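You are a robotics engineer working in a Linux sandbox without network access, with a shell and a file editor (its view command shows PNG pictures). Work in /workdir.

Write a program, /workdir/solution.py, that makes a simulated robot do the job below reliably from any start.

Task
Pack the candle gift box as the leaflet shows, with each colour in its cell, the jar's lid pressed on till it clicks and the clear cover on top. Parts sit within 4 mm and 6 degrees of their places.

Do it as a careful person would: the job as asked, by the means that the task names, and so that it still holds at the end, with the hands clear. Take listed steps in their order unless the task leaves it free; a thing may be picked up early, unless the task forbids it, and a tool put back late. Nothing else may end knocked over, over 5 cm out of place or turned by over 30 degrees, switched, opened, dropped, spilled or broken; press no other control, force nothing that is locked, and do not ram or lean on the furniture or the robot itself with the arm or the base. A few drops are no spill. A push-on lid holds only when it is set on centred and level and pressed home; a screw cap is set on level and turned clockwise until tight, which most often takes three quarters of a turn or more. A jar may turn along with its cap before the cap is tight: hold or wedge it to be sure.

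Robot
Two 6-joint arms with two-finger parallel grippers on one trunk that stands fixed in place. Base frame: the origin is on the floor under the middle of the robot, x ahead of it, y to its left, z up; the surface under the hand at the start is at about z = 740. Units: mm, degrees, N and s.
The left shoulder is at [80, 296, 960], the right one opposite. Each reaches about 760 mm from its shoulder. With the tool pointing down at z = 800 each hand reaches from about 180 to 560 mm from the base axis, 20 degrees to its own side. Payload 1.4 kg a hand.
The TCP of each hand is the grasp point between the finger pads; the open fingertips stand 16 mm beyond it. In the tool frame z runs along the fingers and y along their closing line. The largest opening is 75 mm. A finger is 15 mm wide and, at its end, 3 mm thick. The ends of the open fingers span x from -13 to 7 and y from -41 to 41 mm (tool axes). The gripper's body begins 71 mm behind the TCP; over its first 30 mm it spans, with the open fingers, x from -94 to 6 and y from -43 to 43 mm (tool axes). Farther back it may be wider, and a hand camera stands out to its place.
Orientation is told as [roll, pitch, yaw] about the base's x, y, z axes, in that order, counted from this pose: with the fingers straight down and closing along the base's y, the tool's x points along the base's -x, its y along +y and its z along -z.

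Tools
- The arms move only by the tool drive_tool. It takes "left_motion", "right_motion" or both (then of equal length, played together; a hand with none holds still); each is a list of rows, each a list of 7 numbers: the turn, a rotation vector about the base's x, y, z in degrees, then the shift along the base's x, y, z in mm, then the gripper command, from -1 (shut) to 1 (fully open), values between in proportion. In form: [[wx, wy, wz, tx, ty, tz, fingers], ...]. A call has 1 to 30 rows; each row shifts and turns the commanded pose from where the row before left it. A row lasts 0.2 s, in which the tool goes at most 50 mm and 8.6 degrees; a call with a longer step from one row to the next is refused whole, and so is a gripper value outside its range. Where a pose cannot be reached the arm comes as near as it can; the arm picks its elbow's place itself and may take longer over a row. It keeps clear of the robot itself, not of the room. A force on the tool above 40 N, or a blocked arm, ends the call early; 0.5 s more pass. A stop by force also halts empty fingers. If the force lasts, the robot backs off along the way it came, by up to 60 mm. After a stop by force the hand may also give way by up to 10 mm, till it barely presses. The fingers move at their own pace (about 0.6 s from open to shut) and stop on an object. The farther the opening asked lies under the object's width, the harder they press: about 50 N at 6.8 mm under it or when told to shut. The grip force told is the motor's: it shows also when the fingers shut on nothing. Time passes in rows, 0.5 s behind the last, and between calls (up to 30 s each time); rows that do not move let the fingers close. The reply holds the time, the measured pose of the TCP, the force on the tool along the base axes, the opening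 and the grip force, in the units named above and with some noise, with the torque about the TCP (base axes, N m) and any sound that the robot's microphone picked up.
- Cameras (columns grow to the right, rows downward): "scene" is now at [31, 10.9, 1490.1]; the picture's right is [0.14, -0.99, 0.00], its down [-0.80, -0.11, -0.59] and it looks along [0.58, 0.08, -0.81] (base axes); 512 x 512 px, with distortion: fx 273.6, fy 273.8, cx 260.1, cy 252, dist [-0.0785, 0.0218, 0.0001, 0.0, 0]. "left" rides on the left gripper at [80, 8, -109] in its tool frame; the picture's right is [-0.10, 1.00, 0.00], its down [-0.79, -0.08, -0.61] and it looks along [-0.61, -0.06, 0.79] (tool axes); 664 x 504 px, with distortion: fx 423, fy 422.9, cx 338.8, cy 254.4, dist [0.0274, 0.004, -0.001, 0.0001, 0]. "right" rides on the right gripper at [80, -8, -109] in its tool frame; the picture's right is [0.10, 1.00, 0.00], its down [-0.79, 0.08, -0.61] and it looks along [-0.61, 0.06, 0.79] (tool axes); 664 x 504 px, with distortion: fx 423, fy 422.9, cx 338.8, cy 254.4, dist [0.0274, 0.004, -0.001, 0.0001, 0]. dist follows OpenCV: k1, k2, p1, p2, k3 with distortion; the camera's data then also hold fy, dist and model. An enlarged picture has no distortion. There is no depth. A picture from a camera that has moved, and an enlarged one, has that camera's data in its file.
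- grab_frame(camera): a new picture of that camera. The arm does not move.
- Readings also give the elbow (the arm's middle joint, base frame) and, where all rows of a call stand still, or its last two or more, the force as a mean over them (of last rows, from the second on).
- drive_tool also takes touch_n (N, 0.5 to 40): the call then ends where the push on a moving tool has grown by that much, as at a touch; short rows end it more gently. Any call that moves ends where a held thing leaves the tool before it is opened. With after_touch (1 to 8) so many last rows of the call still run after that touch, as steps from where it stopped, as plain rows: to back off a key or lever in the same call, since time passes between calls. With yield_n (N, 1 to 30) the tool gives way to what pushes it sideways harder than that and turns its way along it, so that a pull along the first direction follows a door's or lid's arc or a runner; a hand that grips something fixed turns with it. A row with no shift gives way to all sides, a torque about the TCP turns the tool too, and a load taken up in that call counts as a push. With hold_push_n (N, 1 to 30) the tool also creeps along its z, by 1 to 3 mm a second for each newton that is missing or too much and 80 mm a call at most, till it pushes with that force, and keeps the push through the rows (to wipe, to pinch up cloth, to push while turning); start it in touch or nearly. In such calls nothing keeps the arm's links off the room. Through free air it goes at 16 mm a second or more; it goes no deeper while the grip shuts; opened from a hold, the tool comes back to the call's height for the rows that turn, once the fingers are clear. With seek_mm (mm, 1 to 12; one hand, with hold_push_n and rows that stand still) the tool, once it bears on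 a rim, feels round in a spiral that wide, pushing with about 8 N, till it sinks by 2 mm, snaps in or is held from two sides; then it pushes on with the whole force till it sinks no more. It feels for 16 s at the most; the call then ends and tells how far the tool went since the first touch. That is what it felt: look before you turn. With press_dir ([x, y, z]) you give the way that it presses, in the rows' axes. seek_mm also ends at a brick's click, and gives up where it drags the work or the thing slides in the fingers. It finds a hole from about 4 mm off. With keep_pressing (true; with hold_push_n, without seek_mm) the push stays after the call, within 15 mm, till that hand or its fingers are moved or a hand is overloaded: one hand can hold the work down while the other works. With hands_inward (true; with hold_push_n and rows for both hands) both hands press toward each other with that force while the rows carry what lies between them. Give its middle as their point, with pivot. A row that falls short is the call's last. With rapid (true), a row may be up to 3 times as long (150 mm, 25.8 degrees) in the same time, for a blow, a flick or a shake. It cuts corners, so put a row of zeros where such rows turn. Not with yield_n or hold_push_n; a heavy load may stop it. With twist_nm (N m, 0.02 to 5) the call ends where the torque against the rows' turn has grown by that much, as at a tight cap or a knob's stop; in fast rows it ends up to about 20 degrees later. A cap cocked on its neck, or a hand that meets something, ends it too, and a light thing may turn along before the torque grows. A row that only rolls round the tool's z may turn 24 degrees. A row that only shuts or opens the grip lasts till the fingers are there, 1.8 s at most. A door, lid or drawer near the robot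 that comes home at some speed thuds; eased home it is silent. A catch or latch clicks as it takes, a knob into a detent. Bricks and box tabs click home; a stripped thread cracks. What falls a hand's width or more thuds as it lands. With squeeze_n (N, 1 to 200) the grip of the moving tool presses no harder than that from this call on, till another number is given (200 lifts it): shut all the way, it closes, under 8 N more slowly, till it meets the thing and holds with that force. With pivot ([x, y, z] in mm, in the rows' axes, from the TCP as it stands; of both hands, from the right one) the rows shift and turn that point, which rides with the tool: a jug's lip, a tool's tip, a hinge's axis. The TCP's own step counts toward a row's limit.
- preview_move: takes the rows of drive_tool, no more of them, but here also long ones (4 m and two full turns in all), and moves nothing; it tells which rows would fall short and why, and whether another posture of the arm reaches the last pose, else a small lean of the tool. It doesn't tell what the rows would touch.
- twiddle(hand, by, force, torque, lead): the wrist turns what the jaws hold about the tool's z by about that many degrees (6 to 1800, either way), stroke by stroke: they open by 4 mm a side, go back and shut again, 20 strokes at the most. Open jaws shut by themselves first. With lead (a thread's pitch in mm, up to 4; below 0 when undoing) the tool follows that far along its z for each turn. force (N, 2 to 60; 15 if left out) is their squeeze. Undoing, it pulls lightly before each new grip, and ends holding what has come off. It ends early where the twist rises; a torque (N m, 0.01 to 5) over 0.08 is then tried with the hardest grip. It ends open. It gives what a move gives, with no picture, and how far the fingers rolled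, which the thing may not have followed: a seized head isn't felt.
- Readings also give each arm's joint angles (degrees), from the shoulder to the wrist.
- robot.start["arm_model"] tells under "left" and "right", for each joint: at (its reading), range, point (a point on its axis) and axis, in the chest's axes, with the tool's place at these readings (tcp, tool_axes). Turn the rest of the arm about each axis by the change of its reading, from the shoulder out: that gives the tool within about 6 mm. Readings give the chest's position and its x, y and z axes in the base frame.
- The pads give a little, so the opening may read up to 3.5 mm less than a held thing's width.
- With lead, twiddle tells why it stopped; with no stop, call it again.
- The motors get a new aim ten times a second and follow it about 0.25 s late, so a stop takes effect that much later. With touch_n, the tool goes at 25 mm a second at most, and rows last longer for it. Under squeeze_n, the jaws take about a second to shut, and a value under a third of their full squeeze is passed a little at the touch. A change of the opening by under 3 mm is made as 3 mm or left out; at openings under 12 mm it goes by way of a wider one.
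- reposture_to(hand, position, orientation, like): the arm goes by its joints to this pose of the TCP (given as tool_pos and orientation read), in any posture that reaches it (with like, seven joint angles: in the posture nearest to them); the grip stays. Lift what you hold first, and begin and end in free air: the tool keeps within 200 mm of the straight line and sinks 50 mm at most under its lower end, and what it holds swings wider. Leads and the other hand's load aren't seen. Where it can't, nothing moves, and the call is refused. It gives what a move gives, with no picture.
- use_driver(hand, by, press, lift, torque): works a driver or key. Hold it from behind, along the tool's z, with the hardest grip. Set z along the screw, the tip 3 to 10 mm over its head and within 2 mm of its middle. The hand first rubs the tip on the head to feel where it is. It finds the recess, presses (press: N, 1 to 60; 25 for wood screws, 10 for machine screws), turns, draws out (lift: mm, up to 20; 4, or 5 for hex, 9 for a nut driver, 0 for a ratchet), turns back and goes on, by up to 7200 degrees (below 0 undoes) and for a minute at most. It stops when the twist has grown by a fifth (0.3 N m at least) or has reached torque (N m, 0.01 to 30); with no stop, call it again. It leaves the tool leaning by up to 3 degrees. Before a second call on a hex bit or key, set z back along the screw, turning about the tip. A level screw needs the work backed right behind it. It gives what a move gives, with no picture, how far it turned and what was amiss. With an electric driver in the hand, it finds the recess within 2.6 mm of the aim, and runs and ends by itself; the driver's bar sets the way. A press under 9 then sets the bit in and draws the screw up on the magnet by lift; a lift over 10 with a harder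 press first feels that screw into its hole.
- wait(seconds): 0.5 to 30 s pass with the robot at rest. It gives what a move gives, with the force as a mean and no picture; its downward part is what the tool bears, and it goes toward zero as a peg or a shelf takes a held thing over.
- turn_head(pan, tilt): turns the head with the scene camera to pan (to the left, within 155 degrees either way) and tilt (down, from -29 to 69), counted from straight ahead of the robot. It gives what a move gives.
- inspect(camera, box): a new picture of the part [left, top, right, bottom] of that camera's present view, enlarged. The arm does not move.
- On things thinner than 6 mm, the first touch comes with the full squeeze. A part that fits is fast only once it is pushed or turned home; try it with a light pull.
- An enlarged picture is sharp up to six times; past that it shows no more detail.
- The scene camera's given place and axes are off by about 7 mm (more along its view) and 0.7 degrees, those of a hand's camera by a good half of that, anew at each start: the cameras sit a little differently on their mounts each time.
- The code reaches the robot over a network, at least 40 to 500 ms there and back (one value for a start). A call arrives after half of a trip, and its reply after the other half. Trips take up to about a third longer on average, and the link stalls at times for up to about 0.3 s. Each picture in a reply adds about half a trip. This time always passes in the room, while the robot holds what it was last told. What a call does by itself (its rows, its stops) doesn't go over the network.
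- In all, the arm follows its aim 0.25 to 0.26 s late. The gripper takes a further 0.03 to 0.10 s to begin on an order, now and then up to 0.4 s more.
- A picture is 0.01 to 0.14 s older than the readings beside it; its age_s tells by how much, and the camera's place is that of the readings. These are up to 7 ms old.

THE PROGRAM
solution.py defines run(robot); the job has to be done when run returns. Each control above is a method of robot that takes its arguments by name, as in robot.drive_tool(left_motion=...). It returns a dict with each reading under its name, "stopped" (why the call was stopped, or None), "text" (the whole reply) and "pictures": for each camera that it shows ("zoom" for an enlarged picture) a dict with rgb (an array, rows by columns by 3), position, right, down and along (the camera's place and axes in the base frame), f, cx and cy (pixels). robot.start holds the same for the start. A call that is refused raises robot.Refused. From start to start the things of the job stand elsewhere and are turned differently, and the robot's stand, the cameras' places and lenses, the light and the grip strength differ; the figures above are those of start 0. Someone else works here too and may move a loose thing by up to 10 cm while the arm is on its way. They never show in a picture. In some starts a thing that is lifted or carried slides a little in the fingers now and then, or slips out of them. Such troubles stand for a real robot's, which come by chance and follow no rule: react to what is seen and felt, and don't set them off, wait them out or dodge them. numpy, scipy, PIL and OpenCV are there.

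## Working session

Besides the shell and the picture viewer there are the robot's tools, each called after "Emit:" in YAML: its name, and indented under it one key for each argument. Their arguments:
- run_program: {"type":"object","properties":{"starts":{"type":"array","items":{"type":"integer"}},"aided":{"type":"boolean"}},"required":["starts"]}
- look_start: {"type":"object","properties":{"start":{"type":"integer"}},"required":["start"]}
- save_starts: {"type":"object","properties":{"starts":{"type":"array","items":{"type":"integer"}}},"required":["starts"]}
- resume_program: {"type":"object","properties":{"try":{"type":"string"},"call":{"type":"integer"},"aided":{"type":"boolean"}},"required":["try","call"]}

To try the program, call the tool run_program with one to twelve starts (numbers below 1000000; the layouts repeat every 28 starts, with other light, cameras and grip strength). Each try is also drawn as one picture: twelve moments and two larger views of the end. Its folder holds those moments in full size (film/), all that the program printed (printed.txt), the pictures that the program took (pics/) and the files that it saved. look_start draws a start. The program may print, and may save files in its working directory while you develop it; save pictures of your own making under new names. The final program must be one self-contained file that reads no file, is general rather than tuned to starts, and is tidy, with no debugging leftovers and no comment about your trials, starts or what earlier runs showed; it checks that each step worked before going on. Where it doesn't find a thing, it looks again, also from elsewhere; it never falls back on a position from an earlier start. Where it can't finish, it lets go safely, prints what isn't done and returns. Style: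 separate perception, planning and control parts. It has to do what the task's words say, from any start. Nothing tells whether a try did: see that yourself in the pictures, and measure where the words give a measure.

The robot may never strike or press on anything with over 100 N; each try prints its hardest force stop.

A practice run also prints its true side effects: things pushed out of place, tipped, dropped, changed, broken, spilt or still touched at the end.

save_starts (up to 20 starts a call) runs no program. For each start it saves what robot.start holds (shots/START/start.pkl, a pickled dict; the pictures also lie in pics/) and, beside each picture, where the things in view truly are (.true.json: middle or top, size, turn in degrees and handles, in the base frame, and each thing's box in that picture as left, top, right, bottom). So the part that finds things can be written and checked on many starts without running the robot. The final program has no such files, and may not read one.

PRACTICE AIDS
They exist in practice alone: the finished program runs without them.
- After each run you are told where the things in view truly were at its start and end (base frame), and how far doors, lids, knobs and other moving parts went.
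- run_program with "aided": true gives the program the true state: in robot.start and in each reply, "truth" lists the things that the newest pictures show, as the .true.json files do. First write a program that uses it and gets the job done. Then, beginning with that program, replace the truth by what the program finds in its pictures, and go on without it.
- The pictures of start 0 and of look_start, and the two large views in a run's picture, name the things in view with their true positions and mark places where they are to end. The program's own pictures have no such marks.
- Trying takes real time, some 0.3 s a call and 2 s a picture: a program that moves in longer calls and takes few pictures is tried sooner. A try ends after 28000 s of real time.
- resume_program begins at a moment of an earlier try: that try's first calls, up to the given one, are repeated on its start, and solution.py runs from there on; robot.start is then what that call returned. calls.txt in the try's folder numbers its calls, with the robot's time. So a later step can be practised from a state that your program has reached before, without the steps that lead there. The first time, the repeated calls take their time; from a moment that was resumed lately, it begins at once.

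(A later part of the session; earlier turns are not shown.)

```bash
cd /workdir; wc -l src/*.py; cat build.py
```

```text
   104 src/close.py
   228 src/ctl.py
    42 src/devlog.py
   234 src/job.py
   168 src/kin.py
   256 src/models.py
    28 src/p2.py
    24 src/p3.py
    27 src/p4.py
    79 src/p5.py
   106 src/p6.py
   114 src/p7.py
    16 src/p8.py
    21 src/p9.py
   324 src/plan.py
    37 src/probelib.py
   464 src/scene.py
   128 src/track.py
   273 src/vis.py
   369 src/work.py
  3042 total
"""python3 build.py [final] -> solution.py"""
import sys,re
final='final' in sys.argv
mods='kin vis models track scene close plan ctl work'.split()+([] if final else ['devlog'])+['job']
mods+=[a for a in sys.argv[1:] if a!='final']
out=[]
for m in mods:
    t=open(f'src/{m}.py').read()
    t=re.sub(r'^from \w+ import \*\n','',t,flags=re.M)
    if final: t=re.sub(r'^(\s*?log\(.*|.*# DEV)\n','',t,flags=re.M)
    out.append(t.strip('\n')+'\n')
src='\n\n'.join(out); compile(src,'solution.py','exec')
open('solution.py','w').write(src)
```

```bash
cd /workdir; cat src/job.py
```

```text
from work import *

# ---------------------------------------------------------------- planning: the leaflet's steps

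Place = namedtuple("Place", "kind colour pose")
BOX_PULL, HARD_REACH = 44.0, 70.0


def leaflet_steps(scene):
    """The places of all parts, step by step; in each step the far ones come first."""
    box, across = scene.box, axis_rot(2, 90)
    centre = box @ pose(None, UP * BOX_FLOOR)
    steps = [[Place(kind, None, box @ at) for at in card_places(kind)] for kind in CARDS]
    if scene.stock["closed jar", None]:
        steps += [[Place("closed jar", None, centre)]]
    else:
        jar = scene.first("jar").pose if scene.first("jar") else centre
        steps += [[Place("jar", None, centre)], [Place("lid", None, pose(box[:3, :3], [*jar[:2, 3], centre[2, 3] + LID_SEAT]))]]
    tulips = [Place("tulip", scene.scheme[cell], box @ pose(across, [*(PITCH * cell), BOX_FLOOR])) for cell in CELLS]
    return steps + [tulips, [Place("cover", None, box @ pose(across, UP * FLANGE_TOP))]]


def distance_to(part, place):
    """How far a part is from a place of its kind, along the table."""
    same = (part.kind, part.colour) == (place.kind, place.colour)
    return norm(part.middle[:2] - place.pose[:2, 3]) if same else math.inf


def seated(part, place):
    """Whether the part sits well in the place; a lid that has not clicked onto the jar never does."""
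    turned = 0 if part.kind in ROUND else abs(wrap(yaw_of(part.pose) - yaw_of(place.pose), 180))
    if part.kind == "cover":
        # The box's walls centre the cover unless it has caught on them, a wall's height up.
        return distance_to(part, place) < 12 and turned < 5 and part.height_over(place.pose, part.pose) < 16
    if distance_to(part, place) > 3.2 or part.kind == "lid":
        return False
    return abs(part.pose[2, 3] - place.pose[2, 3]) < 2.6 and tilt_of(part.pose) < 4 and turned < 3


def unfinished_steps(scene):
    """The steps that are not done, each with those of its places that are not yet filled."""
    steps = leaflet_steps(scene)[-1 if scene.covered else 0:]
    steps = [(step, [place for place in step if not any(seated(part, place) for part in scene.parts)]) for step in steps]
    return [(step, unfilled) for step, unfilled in steps if unfilled]


def next_leg(scene, trackers):
    """The best leg towards an open place, with that place; parts that sit badly in their places come first."""
    step, unfilled = unfinished_steps(scene)[0]
    loose = [part for part in scene.parts if not any(seated(part, place) for place in step)]
    for place in sorted(unfilled, key=lambda place: all(distance_to(part, place) > 20 for part in loose)):
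        there = [part for part in loose if distance_to(part, place) <= 20]
        in_the_way = [part for part in loose if part.kind == place.kind and norm(part.middle[:2] - place.pose[:2, 3]) < 44]
        if in_the_way and not there and place.kind in ROUND:
            there = [part for part in in_the_way if distance_to(part, place) < math.inf]
            if not there:
                continue
        parts = there or [part for part in loose if distance_to(part, place) < math.inf]
        for group in ([p for p in parts if tilt_of(p.pose) < 45], [p for p in parts if tilt_of(p.pose) >= 45]):
            legs = [leg for leg in (Planner(scene, trackers, part).towards(place.pose) for part in group) if leg]
            if legs:
                return min(legs, key=lambda leg: leg.cost), place
    return None, None


def box_pull(scene, trackers):
    """If the far divider's place is out of reach: a leg that draws the box nearer by its wall, or first clears its way."""
    far = Part("short", scene.box @ card_places("short")[0])
    if any(p.kind in CARDS and scene.in_box(p.middle) for p in scene.parts):
        return None
    if min(Planner(scene, trackers, far).costs(hand, far.pose).min() for hand in trackers) < HARD_REACH:
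        return None
    by = -scene.box[:3, 0] * BOX_PULL
    way = Block(scene.box, (-FLANGE[0] - BOX_PULL, -FLANGE[1], 0), (0, FLANGE[1], 100))
    for part in scene.parts:
        if part.kind not in CARDS and way.distance(apply(part.pose, skin_of(part))).min() < 8:
            planner = Planner(scene, trackers, part)
            spots = [spot for spot in planner.spots() if way.distance(apply(spot, skin_of(part))).min() > 25]
            return planner.by_way_of(spots, lambda spot, rough: 0.0)
    wall = Part("short", scene.box @ pose(axis_rot(2, 90), (-BOX_IN[0] - CARD_HALF, 0, BOX_FLOOR)))
    return Planner(scene, trackers, wall).leg(wall.pose, shifted(wall.pose, by), turn=False)


# ---------------------------------------------------------------- the job

HEAD_POSES = [(0, 55), (0, 49), (10, 58), (-10, 58)]
# How many moves in a row may pass without a further place being filled.
PATIENCE = 9


class Job:
    def __init__(self, robot):
        self.robot, self.scene = robot, Scene(robot)
        self.arms = {hand: Worker(robot, hand, self.scene) for hand in HANDS}
        self.trackers = {hand: arm.tracker for hand, arm in self.arms.items()}
        self.setbacks = (Trouble, NotFound, robot.Refused)
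        DEV.arms, DEV.scene = self.arms, self.scene  # DEV

    def look_round(self, wider=False):
        for arm in self.arms.values():
            arm.park()
        DEV.tag = "survey"  # DEV
        self.scene.survey(wider)
        DEV.report()  # DEV

    def look_closer(self):
        """Searches for missing parts from above, with the hands' cameras."""
        DEV.tag = "closer"  # DEV
        self.scene.views = [view for arm in self.arms.values() for view in arm.overlook()]
        self.scene.search()
        DEV.report()  # DEV

    def find_furniture(self):
        for pan, tilt in HEAD_POSES:
            self.robot.turn_head(pan=pan, tilt=tilt)
            try:
                self.scene.anchor()
                self.scene.find_leaflet()
                return self.scene.read_leaflet()
            except NotFound:
                if (pan, tilt) == HEAD_POSES[-1]:
                    raise

    def prepare(self):
        for arm in self.arms.values():
            arm.reset_aim()
            arm.park()
        self.find_furniture()
        self.look_round()

    def carry(self, leg, goal):
        arm, part = self.arms[leg.hand], leg.part
        for _ in range(3):
            log("LEG %.0f" % arm.reply["clock"], part.name, leg.hand, "cost %.0f" % leg.cost, part.middle, "->", leg.drop[:3, 3], leg.pick[:3, 2])
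            DEV.tag = part.kind + "_pick"  # DEV
            grasp = inv(part.pose) @ leg.pick
            if arm.approach(leg):
                break
            leg = Planner(self.scene, {leg.hand: arm.tracker}, part).towards(goal)
            if leg is None:
                raise Trouble("there is no grasp on the %s" % part.name)
        else:
            raise Trouble("the %s cannot be measured" % part.name)
        arm.pick(part, grasp, leg.drop)
        DEV.tag = part.kind + "_place"  # DEV
        arm.place()

    def put_down(self, arm, at_goal=True):
        """Sets down what a hand still holds: at its goal if that may yet work, else on a free spot."""
        load, planner = arm.load, Planner(self.scene, self.trackers, arm.load.part)
        load.attempts += 1
        DEV.tag = load.part.kind + "_again"  # DEV
        choices = [[arm.goal]] * (at_goal and load.attempts < 3) + [planner.spots(), [load.origin]]
        if tilt_of(load.origin) > 45:
            choices.append(planner.lying_spots(load.origin))
        for places in choices:
            place = planner.put_down(arm.hand, load.held, places)
            if place is not None:
                arm.aim_at(place)
                return arm.place()
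        if load.part.kind in CARDS and at_goal:
            load.attempts = 1
            arm.level_card()
            return arm.place()
        raise Trouble("there is no place for the %s" % load.part.name)

    def advance(self):
        """Makes the next move."""
        for arm in self.arms.values():
            if not arm.calibrated:
                DEV.tag = "cal"  # DEV
                arm.calibrate()
            if arm.load:
                return self.put_down(arm)
        leg = box_pull(self.scene, self.trackers)
        if leg:
            DEV.tag = "pull"  # DEV
            return self.carry(leg, leg.drop) if leg.part in self.scene.parts else self.arms[leg.hand].drag_box(leg)
        for look_again in (lambda: None, lambda: self.look_round(True), self.look_closer):
            look_again()
            leg, place = next_leg(self.scene, self.trackers)
            if leg:
                return self.carry(leg, place.pose)
        raise Trouble("the part for the next place cannot be found or reached")

    def attempt(self, action, *arguments):
        """Does the action, and gives the setback that it met, if any."""
        try:
            action(*arguments)
        except self.setbacks as setback:
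            log("TROUBLE", setback)
            return setback
        return None

    def places_left(self):
        return [place for _, unfilled in unfinished_steps(self.scene) for place in unfilled]

    def work(self):
        self.prepare()
        fewest, in_vain, setback = math.inf, 0, None
        while self.places_left() or any(arm.load for arm in self.arms.values()):
            left = len(self.places_left())
            fewest, in_vain = min(fewest, left), 0 if left < fewest else in_vain + 1
            if in_vain > PATIENCE:
                raise setback or Trouble("the parts do not stay in their places")
            setback = self.attempt(self.advance)
            for arm in self.arms.values() if setback else ():
                self.attempt(arm.back_off)
            if self.attempt(self.look_round):
                self.look_round()

    def clear_hands(self):
        """Sets down whatever is still held and takes both hands away."""
        for arm in self.arms.values():
            self.attempt(arm.back_off)
            if arm.load:
                self.attempt(self.put_down, arm, False)
            if arm.load:
                self.attempt(arm.give_up_load)
            self.attempt(arm.park)


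def run(robot):
    job = Job(robot)
    setback = job.attempt(job.work)
    job.clear_hands()
    if setback is None:
        print("The gift box is packed.")
    elif job.scene.scheme is None:
        print("Nothing is packed: %s." % setback)
    else:
        print("Stopped: %s." % setback)
        print("Not in place:", ", ".join(Part(kind, at, colour).name for kind, colour, at in job.places_left()))
    DEV.finish()  # DEV
```

```bash
cd /workdir; ls runs/031_start60 | grep -v '^v[0-9]' | head -20; ls runs/031_start60 | wc -l; grep -a STOP runs/031_start60/log.txt | cut -c1-200 | head -20; cat runs/031_start60/printed.txt | tail -5
```

```text
calls.txt
film
film.png
log.txt
pics
plays.pkl
printed.txt
solution.py
290
STOP None ["left hand out of reach, approached as far as the arm can: row 5 (row 5: the arm would meet the robot's body; short by 7.0 mm and 0.0 degrees)"] [ 68.15  62.94  50.27  51.24  53.96 -82.2 ]
STOP None ["left hand out of reach, approached as far as the arm can: row 1 (row 1: the arm would meet the robot's body; short by 10.0 mm and 1.0 degrees)"] [ 68.87  63.77  48.5   52.71  55.32 -82.16]
STOP None ["left hand out of reach, approached as far as the arm can: row 1 (row 1: the arm would meet the robot's body; short by 11.0 mm and 1.0 degrees)"] [ 68.87  63.82  48.39  52.81  55.32 -82.16]
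STOP None ["left hand out of reach, approached as far as the arm can: row 1 (row 1: the arm would meet the robot's body; short by 12.0 mm and 1.0 degrees)"] [ 68.87  63.78  48.45  52.76  55.34 -82.17]
STOP None ["left hand out of reach, approached as far as the arm can: row 1 (row 1: the arm would meet the robot's body; short by 14.0 mm and 2.0 degrees)"] [ 68.88  63.68  48.65  52.58  55.34 -82.14]
STOP None ["left hand out of reach, approached as far as the arm can: row 1 (row 1: the arm would meet the robot's body; short by 13.0 mm and 2.0 degrees)"] [ 68.88  63.68  48.65  52.58  55.34 -82.14]
STOP None ["left hand out of reach, approached as far as the arm can: row 1 (row 1: the arm would meet the robot's body; short by 14.0 mm and 2.0 degrees)"] [ 68.88  63.68  48.65  52.57  55.34 -82.14]
STOP None ["left hand out of reach, approached as far as the arm can: row 1 (row 1: the arm would meet the robot's body; short by 14.0 mm and 2.0 degrees)"] [ 68.88  63.68  48.65  52.57  55.34 -82.14]
STOP None ["left hand out of reach, approached as far as the arm can: row 1 (row 1: the arm would meet the robot's body; short by 15.0 mm and 2.0 degrees)"] [ 68.88  63.69  48.63  52.59  55.34 -82.2 ]
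STOP None ["left hand out of reach, approached as far as the arm can: row 1 (row 1: the arm would meet the robot's body; short by 15.0 mm and 2.0 degrees)"] [ 68.88  63.69  48.64  52.59  55.34 -82.2 ]
STOP None ["left hand out of reach, approached as far as the arm can: row 1 (row 1: the arm would meet the robot's body; short by 13.0 mm and 2.0 degrees)"] [ 68.88  63.73  48.56  52.57  55.34 -82.16]
STOP None ["left hand out of reach, approached as far as the arm can: row 1 (row 1: the arm would meet the robot's body; short by 13.0 mm and 1.0 degrees)"] [ 68.88  63.75  48.5   52.71  55.34 -82.17]
STOP None ["left hand out of reach, approached as far as the arm can: row 1 (row 1: the arm would meet the robot's body; short by 15.0 mm and 2.0 degrees)"] [ 68.88  63.75  48.5   52.71  55.34 -82.17]
STOP None ["left hand out of reach, approached as far as the arm can: row 1 (row 1: the arm would meet the robot's body; short by 15.0 mm and 2.0 degrees)"] [ 68.88  63.73  48.56  52.66  55.34 -82.18]
The gift box is packed.
```

```bash
cd /workdir; cat src/work.py
```

```text
from ctl import *

# ---------------------------------------------------------------- control: picking and placing

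# The height at which a part is lined up over its place, and how closely (degrees and mm, about and along x, y, z).
LINE_UP = {"short": (46, (0.8, 0.8, 0.35, 0.6, 0.6, 2)), "long": (52, (0.8, 0.8, 0.35, 0.6, 0.6, 2)),
           "jar": (6, (1.5, 1.5, 9, 0.7, 0.7, 2.5)), "closed jar": (6, (1.5, 1.5, 9, 0.7, 0.7, 2.5)),
           "lid": (14, (1.0, 1.0, 9, 0.5, 0.5, 2)),
           "tulip": (6, (1.8, 1.8, 3, 0.7, 0.7, 2.5)), "cover": (42, (1.2, 1.2, 0.5, 0.7, 0.7, 3))}
# The same for a divider just over the guides or slots that take it.
MOUTH = {"short": (29, (1.2, 1.2, 0.4, 0.7, 1.8, 3)), "long": (20, (1.2, 1.2, 0.4, 1.8, 0.5, 3))}
# The tilt and the height at which one end of a divider dips into the box.
DIP = {"short": (4, 35), "long": (8, 42)}
ROUGHLY = (2.5, 2.5, 2.5, 1.8, 1.8, 4)
LIGHT_PUSH, LOOSE_SQUEEZE, LID_FORCES = 3.0, 4, (9, 13, 17, 22, 27)


class Worker(Arm):
    """An arm that fetches parts and sets them down, checking each stage."""

    def __init__(self, robot, hand, scene):
        super().__init__(robot, hand)
        self.scene, self.calibrated = scene, False

    def travel(self, q, obstacles=None):
        skin = apply(self.load.held, skin_of(self.load.part)) if self.load else ()
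        path, lack = route(self.tracker, self.q, q, hand_hull(self.opening, skin), obstacles or obstacles_in(self.scene))
        log("   travel", self.hand, "lack %.1f" % lack, len(path))
        if lack > 24 and obstacles is None:
            raise Trouble("the %s hand has no free way" % self.hand)
        self.follow(path)

    def travel_to(self, tool):
        q, room = self.tracker.solve(tool)
        if room < -6:
            raise Trouble("the %s hand cannot reach its aim" % self.hand)
        self.travel(np.clip(q, JOINT_LOW + 1, JOINT_HIGH - 1))

    def park(self):
        if np.abs(self.q - PARK).max() > 6:
            unknown = [Block(np.eye(4), (0, -900, 700), (1200, 900, 850))]
            self.travel(PARK, obstacles_in(self.scene) if self.scene.leaflet is not None else unknown)

    def rise(self, height):
        """Straight up, as far as the arm reaches."""
        tool = self.tool
        self.follow([raised(self.tracker, self.q, z) for z in np.linspace(0, height, 7)[1:]], 14.0, False)
        log("   rise", gap(self.tool, tool))

    def calibrate(self):
        """Learns where the hand and its camera truly are, from several looks at the box."""
        side, mounted, learnt = SIDE[self.hand], False, 0
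        self.grip(FULL_OPENING, 200)
        for yaw, lean, offset in ((-40, 20, (-110, 80, 150)), (-75, 30, (-60, 110, 130)), (0, 25, (-110, 50, 130)),
                                  (-30, 30, (-140, 110, 160)), (-50, 10, (-80, 80, 170)), (-15, 15, (-120, 30, 160))):
            tool = pose(tool_rot(yaw * side, lean), self.scene.box[:3, 3] + np.multiply(offset, (1, side, 1)))
            while self.tracker.solve(tool)[1] < 8 and norm((arm_root(self.hand) - tool[:3, 3])[:2]) > 350:
                tool = shifted(tool, 15 * unit((arm_root(self.hand) - tool[:3, 3]) * (1, 1, 0)))
            self.travel_to(tool)
            view = take_picture(self.robot, self.hand)
            mounted = mounted or self.tracker.learn_mount(view, self.opening)
            self.tracker.block_hand(view, self.opening)
            learnt += self.tracker.learn_pose(view, self.q, landmarks(self.scene))
            log("   mounted", mounted, self.tracker.x[:15])
            if mounted and learnt >= 3:
                self.calibrated = True
                return self.park()
        raise Trouble("the %s hand cannot make out where it is" % self.hand)

    def overlook(self):
        """Pictures of this hand's side of the table from above."""
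        views = []
        self.grip(FULL_OPENING, 200)
        for x, y, yaw in ((310, 110, -25), (340, 290, 0), (310, 440, 25)):
            self.travel_to(pose(tool_rot(yaw * SIDE[self.hand], 2), (x, y * SIDE[self.hand], BOARD_Z + 195)))
            views.append(self.look())
        self.park()
        return views

    def sight(self, part, doubt=1.0):
        view = self.look()
        if self.scene.in_box(part.middle, 170 if part.kind in CARDS else 10):
            self.tracker.learn_pose(view, self.q, landmarks(self.scene))
        return sight_part(self.scene, part, view, doubt)

    def approach(self, leg):
        """Hovers over the part and measures it; tells whether it lies much as the plan took it."""
        part, grip = leg.part, GRIPS[leg.part.kind]
        others = obstacles_in(self.scene, part)
        self.grip(max(np.linspace(grip.approach, grip.release, 5),
                      key=lambda wide: min(clearance(leg.pick, finger_hull(wide), others)[0], (wide - grip.width) / 2)), 200)
        self.travel_to(shifted(leg.pick, UP * grip.hover))
        before = part.pose
        if self.sight(part) < SEEN:
            raise Trouble("the %s is not where it was" % part.name)
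        change, tipped = gap(part.pose, before), norm((part.pose - before)[:3, 2])
        return norm(change[3:]) < 9 and abs(change[2]) < 10 and tipped < (0.15 if tilt_of(before) > 4 else 0.06)

    def pick(self, part, grasp, goal):
        grip = GRIPS[part.kind]
        closely = (0.8, 0.8, 0.6, 1, 0.8, 1.5) if part.kind in CARDS else (2, 2, 2.5, 1.2, 1.2, 1.3)
        above = shifted(part.pose @ grasp, UP * (grip.depth + 8 if tilt_of(part.pose) < 10 else grip.hover - 6))
        self.go(above)
        self.settle(above, ROUGHLY)
        self.go(part.pose @ grasp, 8.0)
        if self.sight(part, 0.5) < SEEN / 2:
            raise Trouble("the %s is not between the fingers" % part.name)
        self.settle(part.pose @ grasp, closely)
        self.grip(0, grip.squeeze, 7)
        log("   gripped", self.opening, gap(part.pose @ grasp, self.tool))
        self.load = Load(part, inv(self.tool) @ part.pose)
        self.aim_at(goal)
        self.lag.take_on(grip.mass)
        self.scene.lift(part)
        if not self.holds():
            self.let_go(part.pose)
            raise Trouble("the %s was not caught" % part.name)
        self.rise(grip.hover + 4)
        self.check_hold()

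    def holds(self):
        """Whether the fingers' opening fits the load; a bow that is taken askew is wider."""
        kind = self.load.part.kind
        play = min(7.0, 0.6 * GRIPS[kind].width)
        return -play < self.opening - GRIPS[kind].width < (45 if kind == "cover" else play)

    def check_hold(self):
        if self.load and not self.holds():
            raise Trouble("the %s slipped out" % self.unload().name)

    def unload(self):
        part, self.load, self.scene.lifted = self.load.part, None, None
        self.lag.take_on(-GRIPS[part.kind].mass)
        return part

    def let_go(self, place):
        grip = GRIPS[self.load.part.kind]
        self.grip(grip.release + 2 * max(0.0, self.opening - grip.width - 1), 200, 3)
        self.scene.set_down(self.unload(), place)
        self.rise(grip.depth + (22 if tilt_of(place) < 10 else 36))

    def look_from_head(self):
        """A picture of the box past the arm and its load, in which the box is measured again."""
        view = self.scene.look(apply(self.scene.box, UP * 30), 56 if self.load.part.kind == "cover" else 48)
        self.tracker.block_arm(view, self.q, self.opening)
        if not self.scene.follow_box(self.load.blocking(view, self.tool), False):
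            raise Trouble("the box is not where it was")
        return view

    def measure_load(self, in_box):
        """Measures how the part sits in the fingers and, over the box, where the box and the hand are."""
        self.check_hold()
        load, close, far = self.load, self.look(), None
        around = load.blocking(close, self.tool)
        if in_box and load.part.kind not in ROUND:
            far = self.look_from_head()
        if in_box and not self.tracker.learn_pose(around, self.q, landmarks(self.scene, load.part)) and far is None:
            self.look_from_head()
            self.tracker.learn_pose(around, self.q, landmarks(self.scene, load.part))
        if not load.measure(self.scene, self.tracker, self.q, close, far) and in_box:
            raise Trouble("the %s cannot be made out in the hand" % load.part.name)
        if in_box and load.part.kind == "lid":
            jar = self.scene.first("jar")
            if jar is None or sight_part(self.scene, jar, around, 0.5) < SEEN:
                raise Trouble("the jar is not where it was")
            self.aim_at(shifted(self.goal, (jar.middle - self.goal[:3, 3]) * (1, 1, 0)))

    def aim_at(self, place):
        """Notes where the load is to go; a place in the box moves with the box."""
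        boxed = self.scene.in_box(place[:3, 3])
        self.load.goal = boxed, inv(self.scene.box) @ place if boxed else place

    @property
    def goal(self):
        boxed, place = self.load.goal
        return self.scene.box @ place if boxed else place

    def tool_for(self, height, offset=np.eye(4)):
        return shifted(self.goal @ offset, UP * height) @ inv(self.load.seat)

    def line_up(self, height, tolerance, offset=np.eye(4), free=True):
        """Brings the part to that height over its place; tells how far it had been off, in mm."""
        target, at = self.tool_for(height, offset), self.load.seat[:3, 3]
        off = self.miss(target, at)
        self.settle(target, tolerance, at, 13 if free else 3, free)
        return norm(off[3:5]) + norm(off[:3])

    def push(self, target, way, enough, most):
        """Takes the tool to the target, aiming up to `most` beyond it along `way` if it lags; tells how far it stays short."""
        beyond = 0.0
        for _ in range(3):
            self.go(shifted(target, way * beyond), 5.0, False)
            short = self.miss(target, self.load.seat[:3, 3])[3:] @ way
            log("   push", way, "%.1f" % beyond, self.miss(target, self.load.seat[:3, 3]), self.force)
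            further = min(beyond + short, most)
            if not enough < short < 15 or further < beyond + 1:
                break
            beyond = further
        return short

    def lower(self, height, offset=np.eye(4)):
        """Takes the part down to that height over its place, with a light push at most; tells whether it got there."""
        log("   lower", height)
        return self.push(self.tool_for(height, offset), -UP, 3, LIGHT_PUSH * self.lag.give(self.q)) < 5.5

    def height(self):
        return self.load.part.height_over(self.goal, self.tool @ self.load.seat)

    def bring_over(self, offset=np.eye(4)):
        height, tolerance = LINE_UP[self.load.part.kind]
        for _ in range(2):
            self.go(self.tool_for(height, offset), 8.0)
            if self.miss(self.tool_for(height, offset), self.load.seat[:3, 3])[5] > -15:
                break
        else:
            raise Trouble("something is in the way of the %s" % self.load.part.name)
        self.line_up(height, ROUGHLY, offset)
        for _ in range(3):
            self.measure_load(True)
            if self.line_up(height, tolerance, offset) < 4.5:
                break

    def place(self):
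        """Carries the load to its goal and sets it down there."""
        kind, boxed = self.load.part.kind, self.load.goal[0]
        self.travel_to(self.tool_for(GRIPS[kind].hover))
        self.measure_load(boxed)
        if kind in CARDS and (self.load.doubtful or self.load.attempts):
            self.show_broadside()
            self.travel_to(self.tool_for(GRIPS[kind].hover))
        if not Planner(self.scene, {self.hand: self.tracker}, self.load.part).allows(self.load.held, self.goal):
            raise Trouble("the %s has shifted in the fingers" % self.load.part.name)
        if not (self.stand_on_board if not boxed else self.slot_in if kind in CARDS else self.set_in)():
            raise Trouble("the %s does not go into its place" % self.load.part.name)
        self.check_hold()
        self.let_go(self.goal)

    def show_broadside(self):
        """Turns a divider's face to the head camera, which shows best how it has slid in the fingers."""
        stages = [self.scene.box @ pose(axis_rot(2, yaw), (x, 0, 70)) for yaw in (90, 70, 110) for x in (-30, -60)]
        stage = Planner(self.scene, {self.hand: self.tracker}, self.load.part).put_down(self.hand, self.load.held, stages)
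        if stage is not None:
            self.travel_to(stage @ inv(self.load.seat))
            self.measure_load(True)

    def level_card(self):
        """Turns a divider back in the fingers by pressing its edge down where it was taken from."""
        load, hover = self.load, GRIPS[self.load.part.kind].hover
        tool = load.origin @ inv(load.grasped)
        droop = load.origin[2, 3] - apply(tool @ load.held, load.part.corners())[:, 2].min()
        over = shifted(tool, UP * max(hover, droop + 25))
        self.travel_to(over)
        self.settle(over, (1, 1, 0.5, 2, 0.8, 3))
        load.held = load.seat = load.grasped
        self.go(shifted(tool, UP * max(0, droop - 8)), 5.0, False)
        self.grip(0, LOOSE_SQUEEZE, 7)
        log("   loose", self.opening, self.reply[self.hand + "_gripper_force"])
        self.push(tool, -UP, 2, LIGHT_PUSH * self.lag.give(self.q))
        self.grip(0, GRIPS[load.part.kind].squeeze, 7)
        log("   tight", self.opening, self.reply[self.hand + "_gripper_force"])
        self.rise(hover + 4)

    def stand_on_board(self):
        """Stands a round part or the cover on the board, or a divider in its rack; tells whether it got there."""
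        height, tolerance = (19, (1, 1, 0.5, 2, 0.7, 3)) if self.load.part.kind in CARDS else (9, (1.5, 1.5, 4, 3, 3, 3))
        self.go(self.tool_for(height), 8.0)
        if self.load.part.kind in CARDS:
            self.measure_load(True)
        self.line_up(height, tolerance)
        if self.load.part.kind in CARDS:
            return self.lower(-1) or self.height() < 8
        self.push(self.tool_for(-2), -UP, 3, 6)
        return self.height() < 16

    def set_in(self):
        """Lowers a candle into its cell, the lid onto the jar or the cover onto the box; tells whether it got there."""
        kind = self.load.part.kind
        self.line_up(GRIPS[kind].hover, ROUGHLY)
        self.bring_over()
        if kind == "lid":
            return self.press_on()
        return all(self.lower(height) for height in (26, 12, -1)) if kind == "cover" else self.touch_down()

    def touch_down(self):
        """Lowers a candle to the box's floor and slides it to the middle of its cell."""
        landed = self.lower(0)
        if landed:
            self.line_up(0.5, (2, 2, 9, 1.0, 1.0, 3), free=False)
        return landed

    def press_on(self):
        """Presses the lid till it clicks, and centres the jar by its lid if the press has shifted it."""
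        self.lower(7.5)
        self.line_up(7.5, (1.3, 1.3, 9, 0.6, 0.6, 3), free=False)
        self.sounds = ""
        if self.push(self.tool_for(1), -UP, 3, 6) < 4:
            self.press(LID_FORCES)
        if not self.clicked:
            return False
        centre = pose(self.goal[:3, :3], apply(self.scene.box, UP * BOX_FLOOR))
        self.load = Load(self.scene.close_jar(), self.load.held @ pose(None, -UP * LID_SEAT))
        self.lag.take_on(GRIPS["jar"].mass)
        self.aim_at(centre)
        self.measure_load(True)
        log("   closed", self.miss(self.tool_for(0), self.load.seat[:3, 3]))
        if norm(self.miss(self.tool_for(0), self.load.seat[:3, 3])[3:5]) > 3:
            self.bring_over()
        return self.touch_down()

    def slot_in(self):
        """Dips one end of a divider into the box, slides it up to its wall, and lets the other end follow."""
        def stage(end, tilt, shift):
            return pose(axis_rot(1, end * tilt), (end * shift, 0, 0))

        tilt, dip = DIP[self.load.part.kind]
        end = max((1, -1), key=lambda end: min(self.tracker.solve(self.tool_for(z, stage(end, tilt, -3)))[1] for z in (dip, dip + 11)))
        self.bring_over(stage(end, tilt, -3))
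        self.lower(dip, stage(end, tilt, -3))
        self.line_up(dip, (1.5, 1.5, 0.8, 1.6, 1.6, 3), stage(end, tilt, -3), False)
        self.push(self.tool_for(dip - 1, stage(end, tilt, 2)), end * self.goal[:3, 0], 1.5, 4)
        mouth, tolerance = MOUTH[self.load.part.kind]
        if not self.lower(mouth - 1, stage(end, 0, 1.5)) and self.height() > mouth + 6:
            return False
        for _ in range(3):
            self.measure_load(True)
            log("   ends", end, self.height())
            if self.height() > CARD_HEIGHT + 0.5:
                return False
            self.line_up(min(mouth, self.height()), tolerance, free=False)
            if self.lower(mouth - 12):
                self.lower(-1.5)
                return self.height() < 5.5
        return False

    def drag_box(self, leg):
        """Takes the box by a wall and slides it along the board."""
        grip, shift = GRIPS[leg.part.kind], (leg.drop - leg.part.pose)[:3, 3]
        self.grip(grip.approach, 200)
        self.travel_to(shifted(leg.pick, UP * grip.hover))
        if not self.tracker.learn_pose(self.look(), self.q, landmarks(self.scene)):
            raise Trouble("the box is not where it was")
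        for height in (grip.depth + 8, 0):
            self.go(shifted(leg.pick, UP * height), 8.0)
            self.settle(shifted(leg.pick, UP * height), ROUGHLY)
        self.grip(0, grip.squeeze, 7)
        self.go(shifted(self.tool, shift - UP), 6.0, False)
        self.grip(grip.approach, 200, 3)
        self.scene.move_box(shifted(self.scene.box, shift))
        self.rise(grip.hover)

    def back_off(self):
        """Lifts the hand clear after a trouble."""
        if not self.load and self.opening < 10:
            self.grip(GRIPS["long"].release, 200)
        if self.tool[2, 3] < BOARD_Z + 100:
            self.rise(BOARD_Z + 115 - self.tool[2, 3])
        self.check_hold()

    def give_up_load(self):
        """Brings the load down to the table, at a free spot or where it came from, and opens the fingers."""
        hull, obstacles = hand_hull(self.opening, apply(self.load.held, skin_of(self.load.part))), obstacles_in(self.scene)
        for spot in Planner(self.scene, {self.hand: self.tracker}, self.load.part).spots() + [self.load.origin]:
            for lean in (15, 45):
                way = np.array([pose(tool_rot(0, lean), spot[:3, 3] + UP * height) for height in np.arange(180, 0, -3.0)])
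                free = way[np.logical_and.accumulate(clearance(way, hull, obstacles) > 0)]
                if len(free) > 5 and self.tracker.solve(free[[-6, -1]])[1].min() > 0:
                    self.travel_to(free[-6])
                    self.go(free[-1], 6.0, False)
                    return self.let_go(self.tool @ self.load.held)
```

```bash
cd /workdir; n=$(grep -an STOP runs/031_start60/log.txt | head -1 | cut -d: -f1); sed -n "$((n-14)),$((n+60))p" runs/031_start60/log.txt | grep -av STOP | cut -c1-170
```

```text
   push [-0. -0. -1.] 0.0 [-0.06 -0.13 -0.03  0.84 -0.39  0.73] [ 0.4 -0.3 -0.6]
   lower -1.5
   push [-0. -0. -1.] 0.0 [ 0.05 -0.11  0.05  0.62  0.36 -1.45] [-2.7  3.4  0.1]
   rise [ 0.25  0.37  0.05 -1.05  0.9  33.15]
   travel left lack -8.5 36
   box v058 score 446 share 0.80 [0.01 0.2  0.12]
SURVEY 15 box [435.48 -32.13] 0.90
      long divider [-0.25 28.92  4.97] tilt 0.0 yaw 0.0 share 0.93
LEG 304 jar left cost 45 [ 231.48 -231.02  767.66] -> [435.48 -32.13 754.  ] [-0.42 -0.34 -0.84]
   travel left lack -1.0 47
   sight v061 jar score 118 share 0.81 surprise 4.0 [-0.83  0.89 -0.19 -0.75 -3.73  6.49]
        step [0.   0.52 0.   0.19 0.   0.  ] [-0.04  0.76  0.35  0.09  0.02 -0.03] [ 0.2   0.11 -0.01 -0.76  0.84 -1.21]
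        step [ 0.1  -0.41  0.   -0.18  0.    0.  ] [ 0.07 -0.01 -0.06 -0.14 -0.02 -0.04] [-0.24 -0.05 -0.02 -0.29 -1.02  0.98]
      settle 2 [-0.38 -0.06  0.05 -0.17 -0.77  3.39]
   sight v062 jar score 118 share 0.70 surprise 1.5 [ 1.01 -1.05  0.22 -2.55 -0.32 -0.95]
        step [ 0.66  1.4   0.   -1.03  1.25  0.  ] [ 0.14  0.03 -0.11 -0.27 -0.    0.  ] [  0.41  -0.52   0.1   -2.14  -0.71 -10.21]
        step [ 0.51  1.43  0.   -0.66  1.26  0.  ] [ 0.01 -0.03  0.06 -0.56  0.09 -0.01] [  0.57  -0.45   0.16  -1.51   0.82 -10.59]
        step [ 0.51  1.42  0.   -0.14  1.19  0.  ] [ 0.02  0.07  0.2  -0.42 -0.    0.03] [  0.8   -0.31   0.16  -2.3    2.39 -10.8 ]
        step [0.49 1.25 0.   0.1  1.2  0.  ] [0. 0. 0. 0. 0. 0.] [ 0.87 -0.29  0.16 -2.32  2.9  -9.77]
        step [0.49 1.25 0.   0.1  1.2  0.  ] [ 0.01  0.01  0.01 -0.01  0.    0.  ] [ 0.87 -0.29  0.16 -2.32  2.9  -9.77]
        step [0.48 1.24 0.   0.1  1.2  0.  ] [ 0.    0.01  0.   -0.01  0.   -0.  ] [ 0.86 -0.29  0.16 -2.25  2.91 -9.7 ]
        step [0.48 1.23 0.   0.11 1.19 0.  ] [ 0.01  0.01 -0.02  0.01 -0.01 -0.06] [ 0.86 -0.29  0.16 -2.25  2.9  -9.62]
        step [0.47 1.23 0.   0.11 1.21 0.  ] [ 0.01 -0.    0.01 -0.    0.    0.01] [ 0.87 -0.29  0.19 -2.15  2.97 -9.61]
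        step [0.46 1.23 0.   0.11 1.21 0.  ] [ 0.01  0.05 -0.08  0.09  0.01  0.04] [ 0.87 -0.29  0.19 -2.07  2.98 -9.62]
        step [0.45 1.22 0.   0.   1.19 0.  ] [ 0.   -0.05 -0.05  0.14 -0.   -0.01] [ 0.84 -0.3   0.18 -1.99  2.88 -9.56]
        step [0.45 1.3  0.   0.   1.19 0.  ] [ 0.01  0.03  0.   -0.16 -0.   -0.01] [  0.82  -0.31   0.18  -1.92   2.75 -10.02]
        step [0.44 1.27 0.   0.15 1.2  0.  ] [-0.01  0.01  0.05 -0.05  0.   -0.01] [ 0.88 -0.29  0.19 -1.99  3.21 -9.92]
        step [0.45 1.23 0.   0.15 1.2  0.  ] [ 0.02  0.   -0.04  0.1  -0.   -0.02] [ 0.88 -0.28  0.19 -2.07  3.14 -9.69]
      settle 13 [  1.71  -0.59   0.51  -2.17   3.65 -12.7 ]
   gripped 44.7 [ 1.51 -0.88  0.43 -1.47  2.62 -9.56]
   rise [-0.04 -0.02 -0.04  0.8   0.09 49.78]
   travel left lack -1.0 47
   learn v063 True blur 5.5 score 302 share 0.66 surprise 6.1 [ 0.35 -0.07 -0.15 -0.    1.19 -0.99]
   load v063 None score 92 share 0.65 surprise 5.6 [ 2.59  1.92 -2.04 -2.67 -0.26  1.43]
        step [ 0.87 -1.16  1.86 -2.88  2.53  0.  ] [ 0.79 -1.07  1.68 -2.68  2.45 -0.04] [-0.1  -1.67  0.36  2.51 -0.21  1.08]
      settle 1 [-0.14 -1.45 -0.04  0.09  0.48 -0.81]
      settle 0 [ 0.16 -0.09  0.13 -0.45  0.93 -0.55]
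   learn v064 True blur 5.2 score 274 share 0.64 surprise 7.0 [ 0.17 -0.09  0.07  0.95  0.97 -1.31]
   load v064 None score 77 share 0.77 surprise 0.8 [ 0.12  1.01 -1.08 -0.51  0.34  0.24]
        step [ 0.24  0.    0.    0.12 -0.09 -0.98] [ 0.22  0.03 -0.02  0.35 -0.26 -0.99] [-0.13 -0.86 -0.07 -1.55 -0.57  0.37]
        step [-0.09  0.    0.   -0.2  -0.2  -0.4 ] [-0.18  0.03  0.04 -0.32 -0.24 -0.57] [-0.53 -0.78  0.05  1.45 -0.14  0.73]
      settle 2 [-0.79 -0.8   0.83 -0.68 -0.33  1.34]
   lower 0
   push [-0. -0. -1.] 0.0 [ 0.09  0.07  0.08 -1.2   1.   -0.94] [ 0.6 -0.2 -0.9]
        step [0.   0.   0.   0.34 0.   0.  ] [-0.09 -0.    0.    0.01 -0.09  0.  ] [ 0.04  0.03  0.01 -1.2   1.   -0.15]
        step [0.07 0.   0.   0.33 0.   0.  ] [0. 0. 0. 0. 0. 0.] [ 0.07  0.01  0.01 -1.43  0.66 -0.15]
        step [0.07 0.   0.   0.33 0.   0.  ] [ 0.02 -0.    0.   -0.    0.01  0.01] [ 0.07  0.01  0.01 -1.43  0.66 -0.15]
      settle 3 [ 0.13  0.02  0.07 -1.33  0.76 -0.44]
   rise [-0.3  -0.21 -0.03  0.21 -1.12 37.53]
   travel left lack -12.0 39
   box v065 score 446 share 0.80 [-0. -0. -0.]
SURVEY 15 box [435.48 -32.14] 0.90
      jar [ 0.14 -0.37  5.09] tilt 0.2 yaw 99.8 share 0.81
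LEG 70 lid right cost 6 [ 388.18 -262.64  757.06] -> [435.63 -32.51 796.  ] [ 0. -0. -1.]
   travel right lack -1.0 24
   sight v068 lid score 101 share 0.94 surprise 0.8 [-0.    0.06 -0.01 -4.06  0.18  0.78]
        step [ 0.    0.    0.   -0.48  0.    0.  ] [-0.04  0.03 -0.02 -0.64  0.   -0.04] [ 0.03 -0.12  0.01  1.17  0.04  0.16]
      settle 1 [-0.    0.32  0.03 -0.63 -0.06  1.22]
   sight v069 lid score 89 share 0.80 surprise 0.3 [ 0.01  0.06 -0.    0.46 -1.13 -0.25]
        step [-0.16  0.    0.   -0.39  0.    0.  ] [-0.17 -0.01 -0.03 -0.18 -0.    0.02] [ 0.04 -0.08  0.05  1.41 -0.51 -0.47]
      settle 1 [ 0.05  0.06  0.32  0.62  0.09 -0.59]
```

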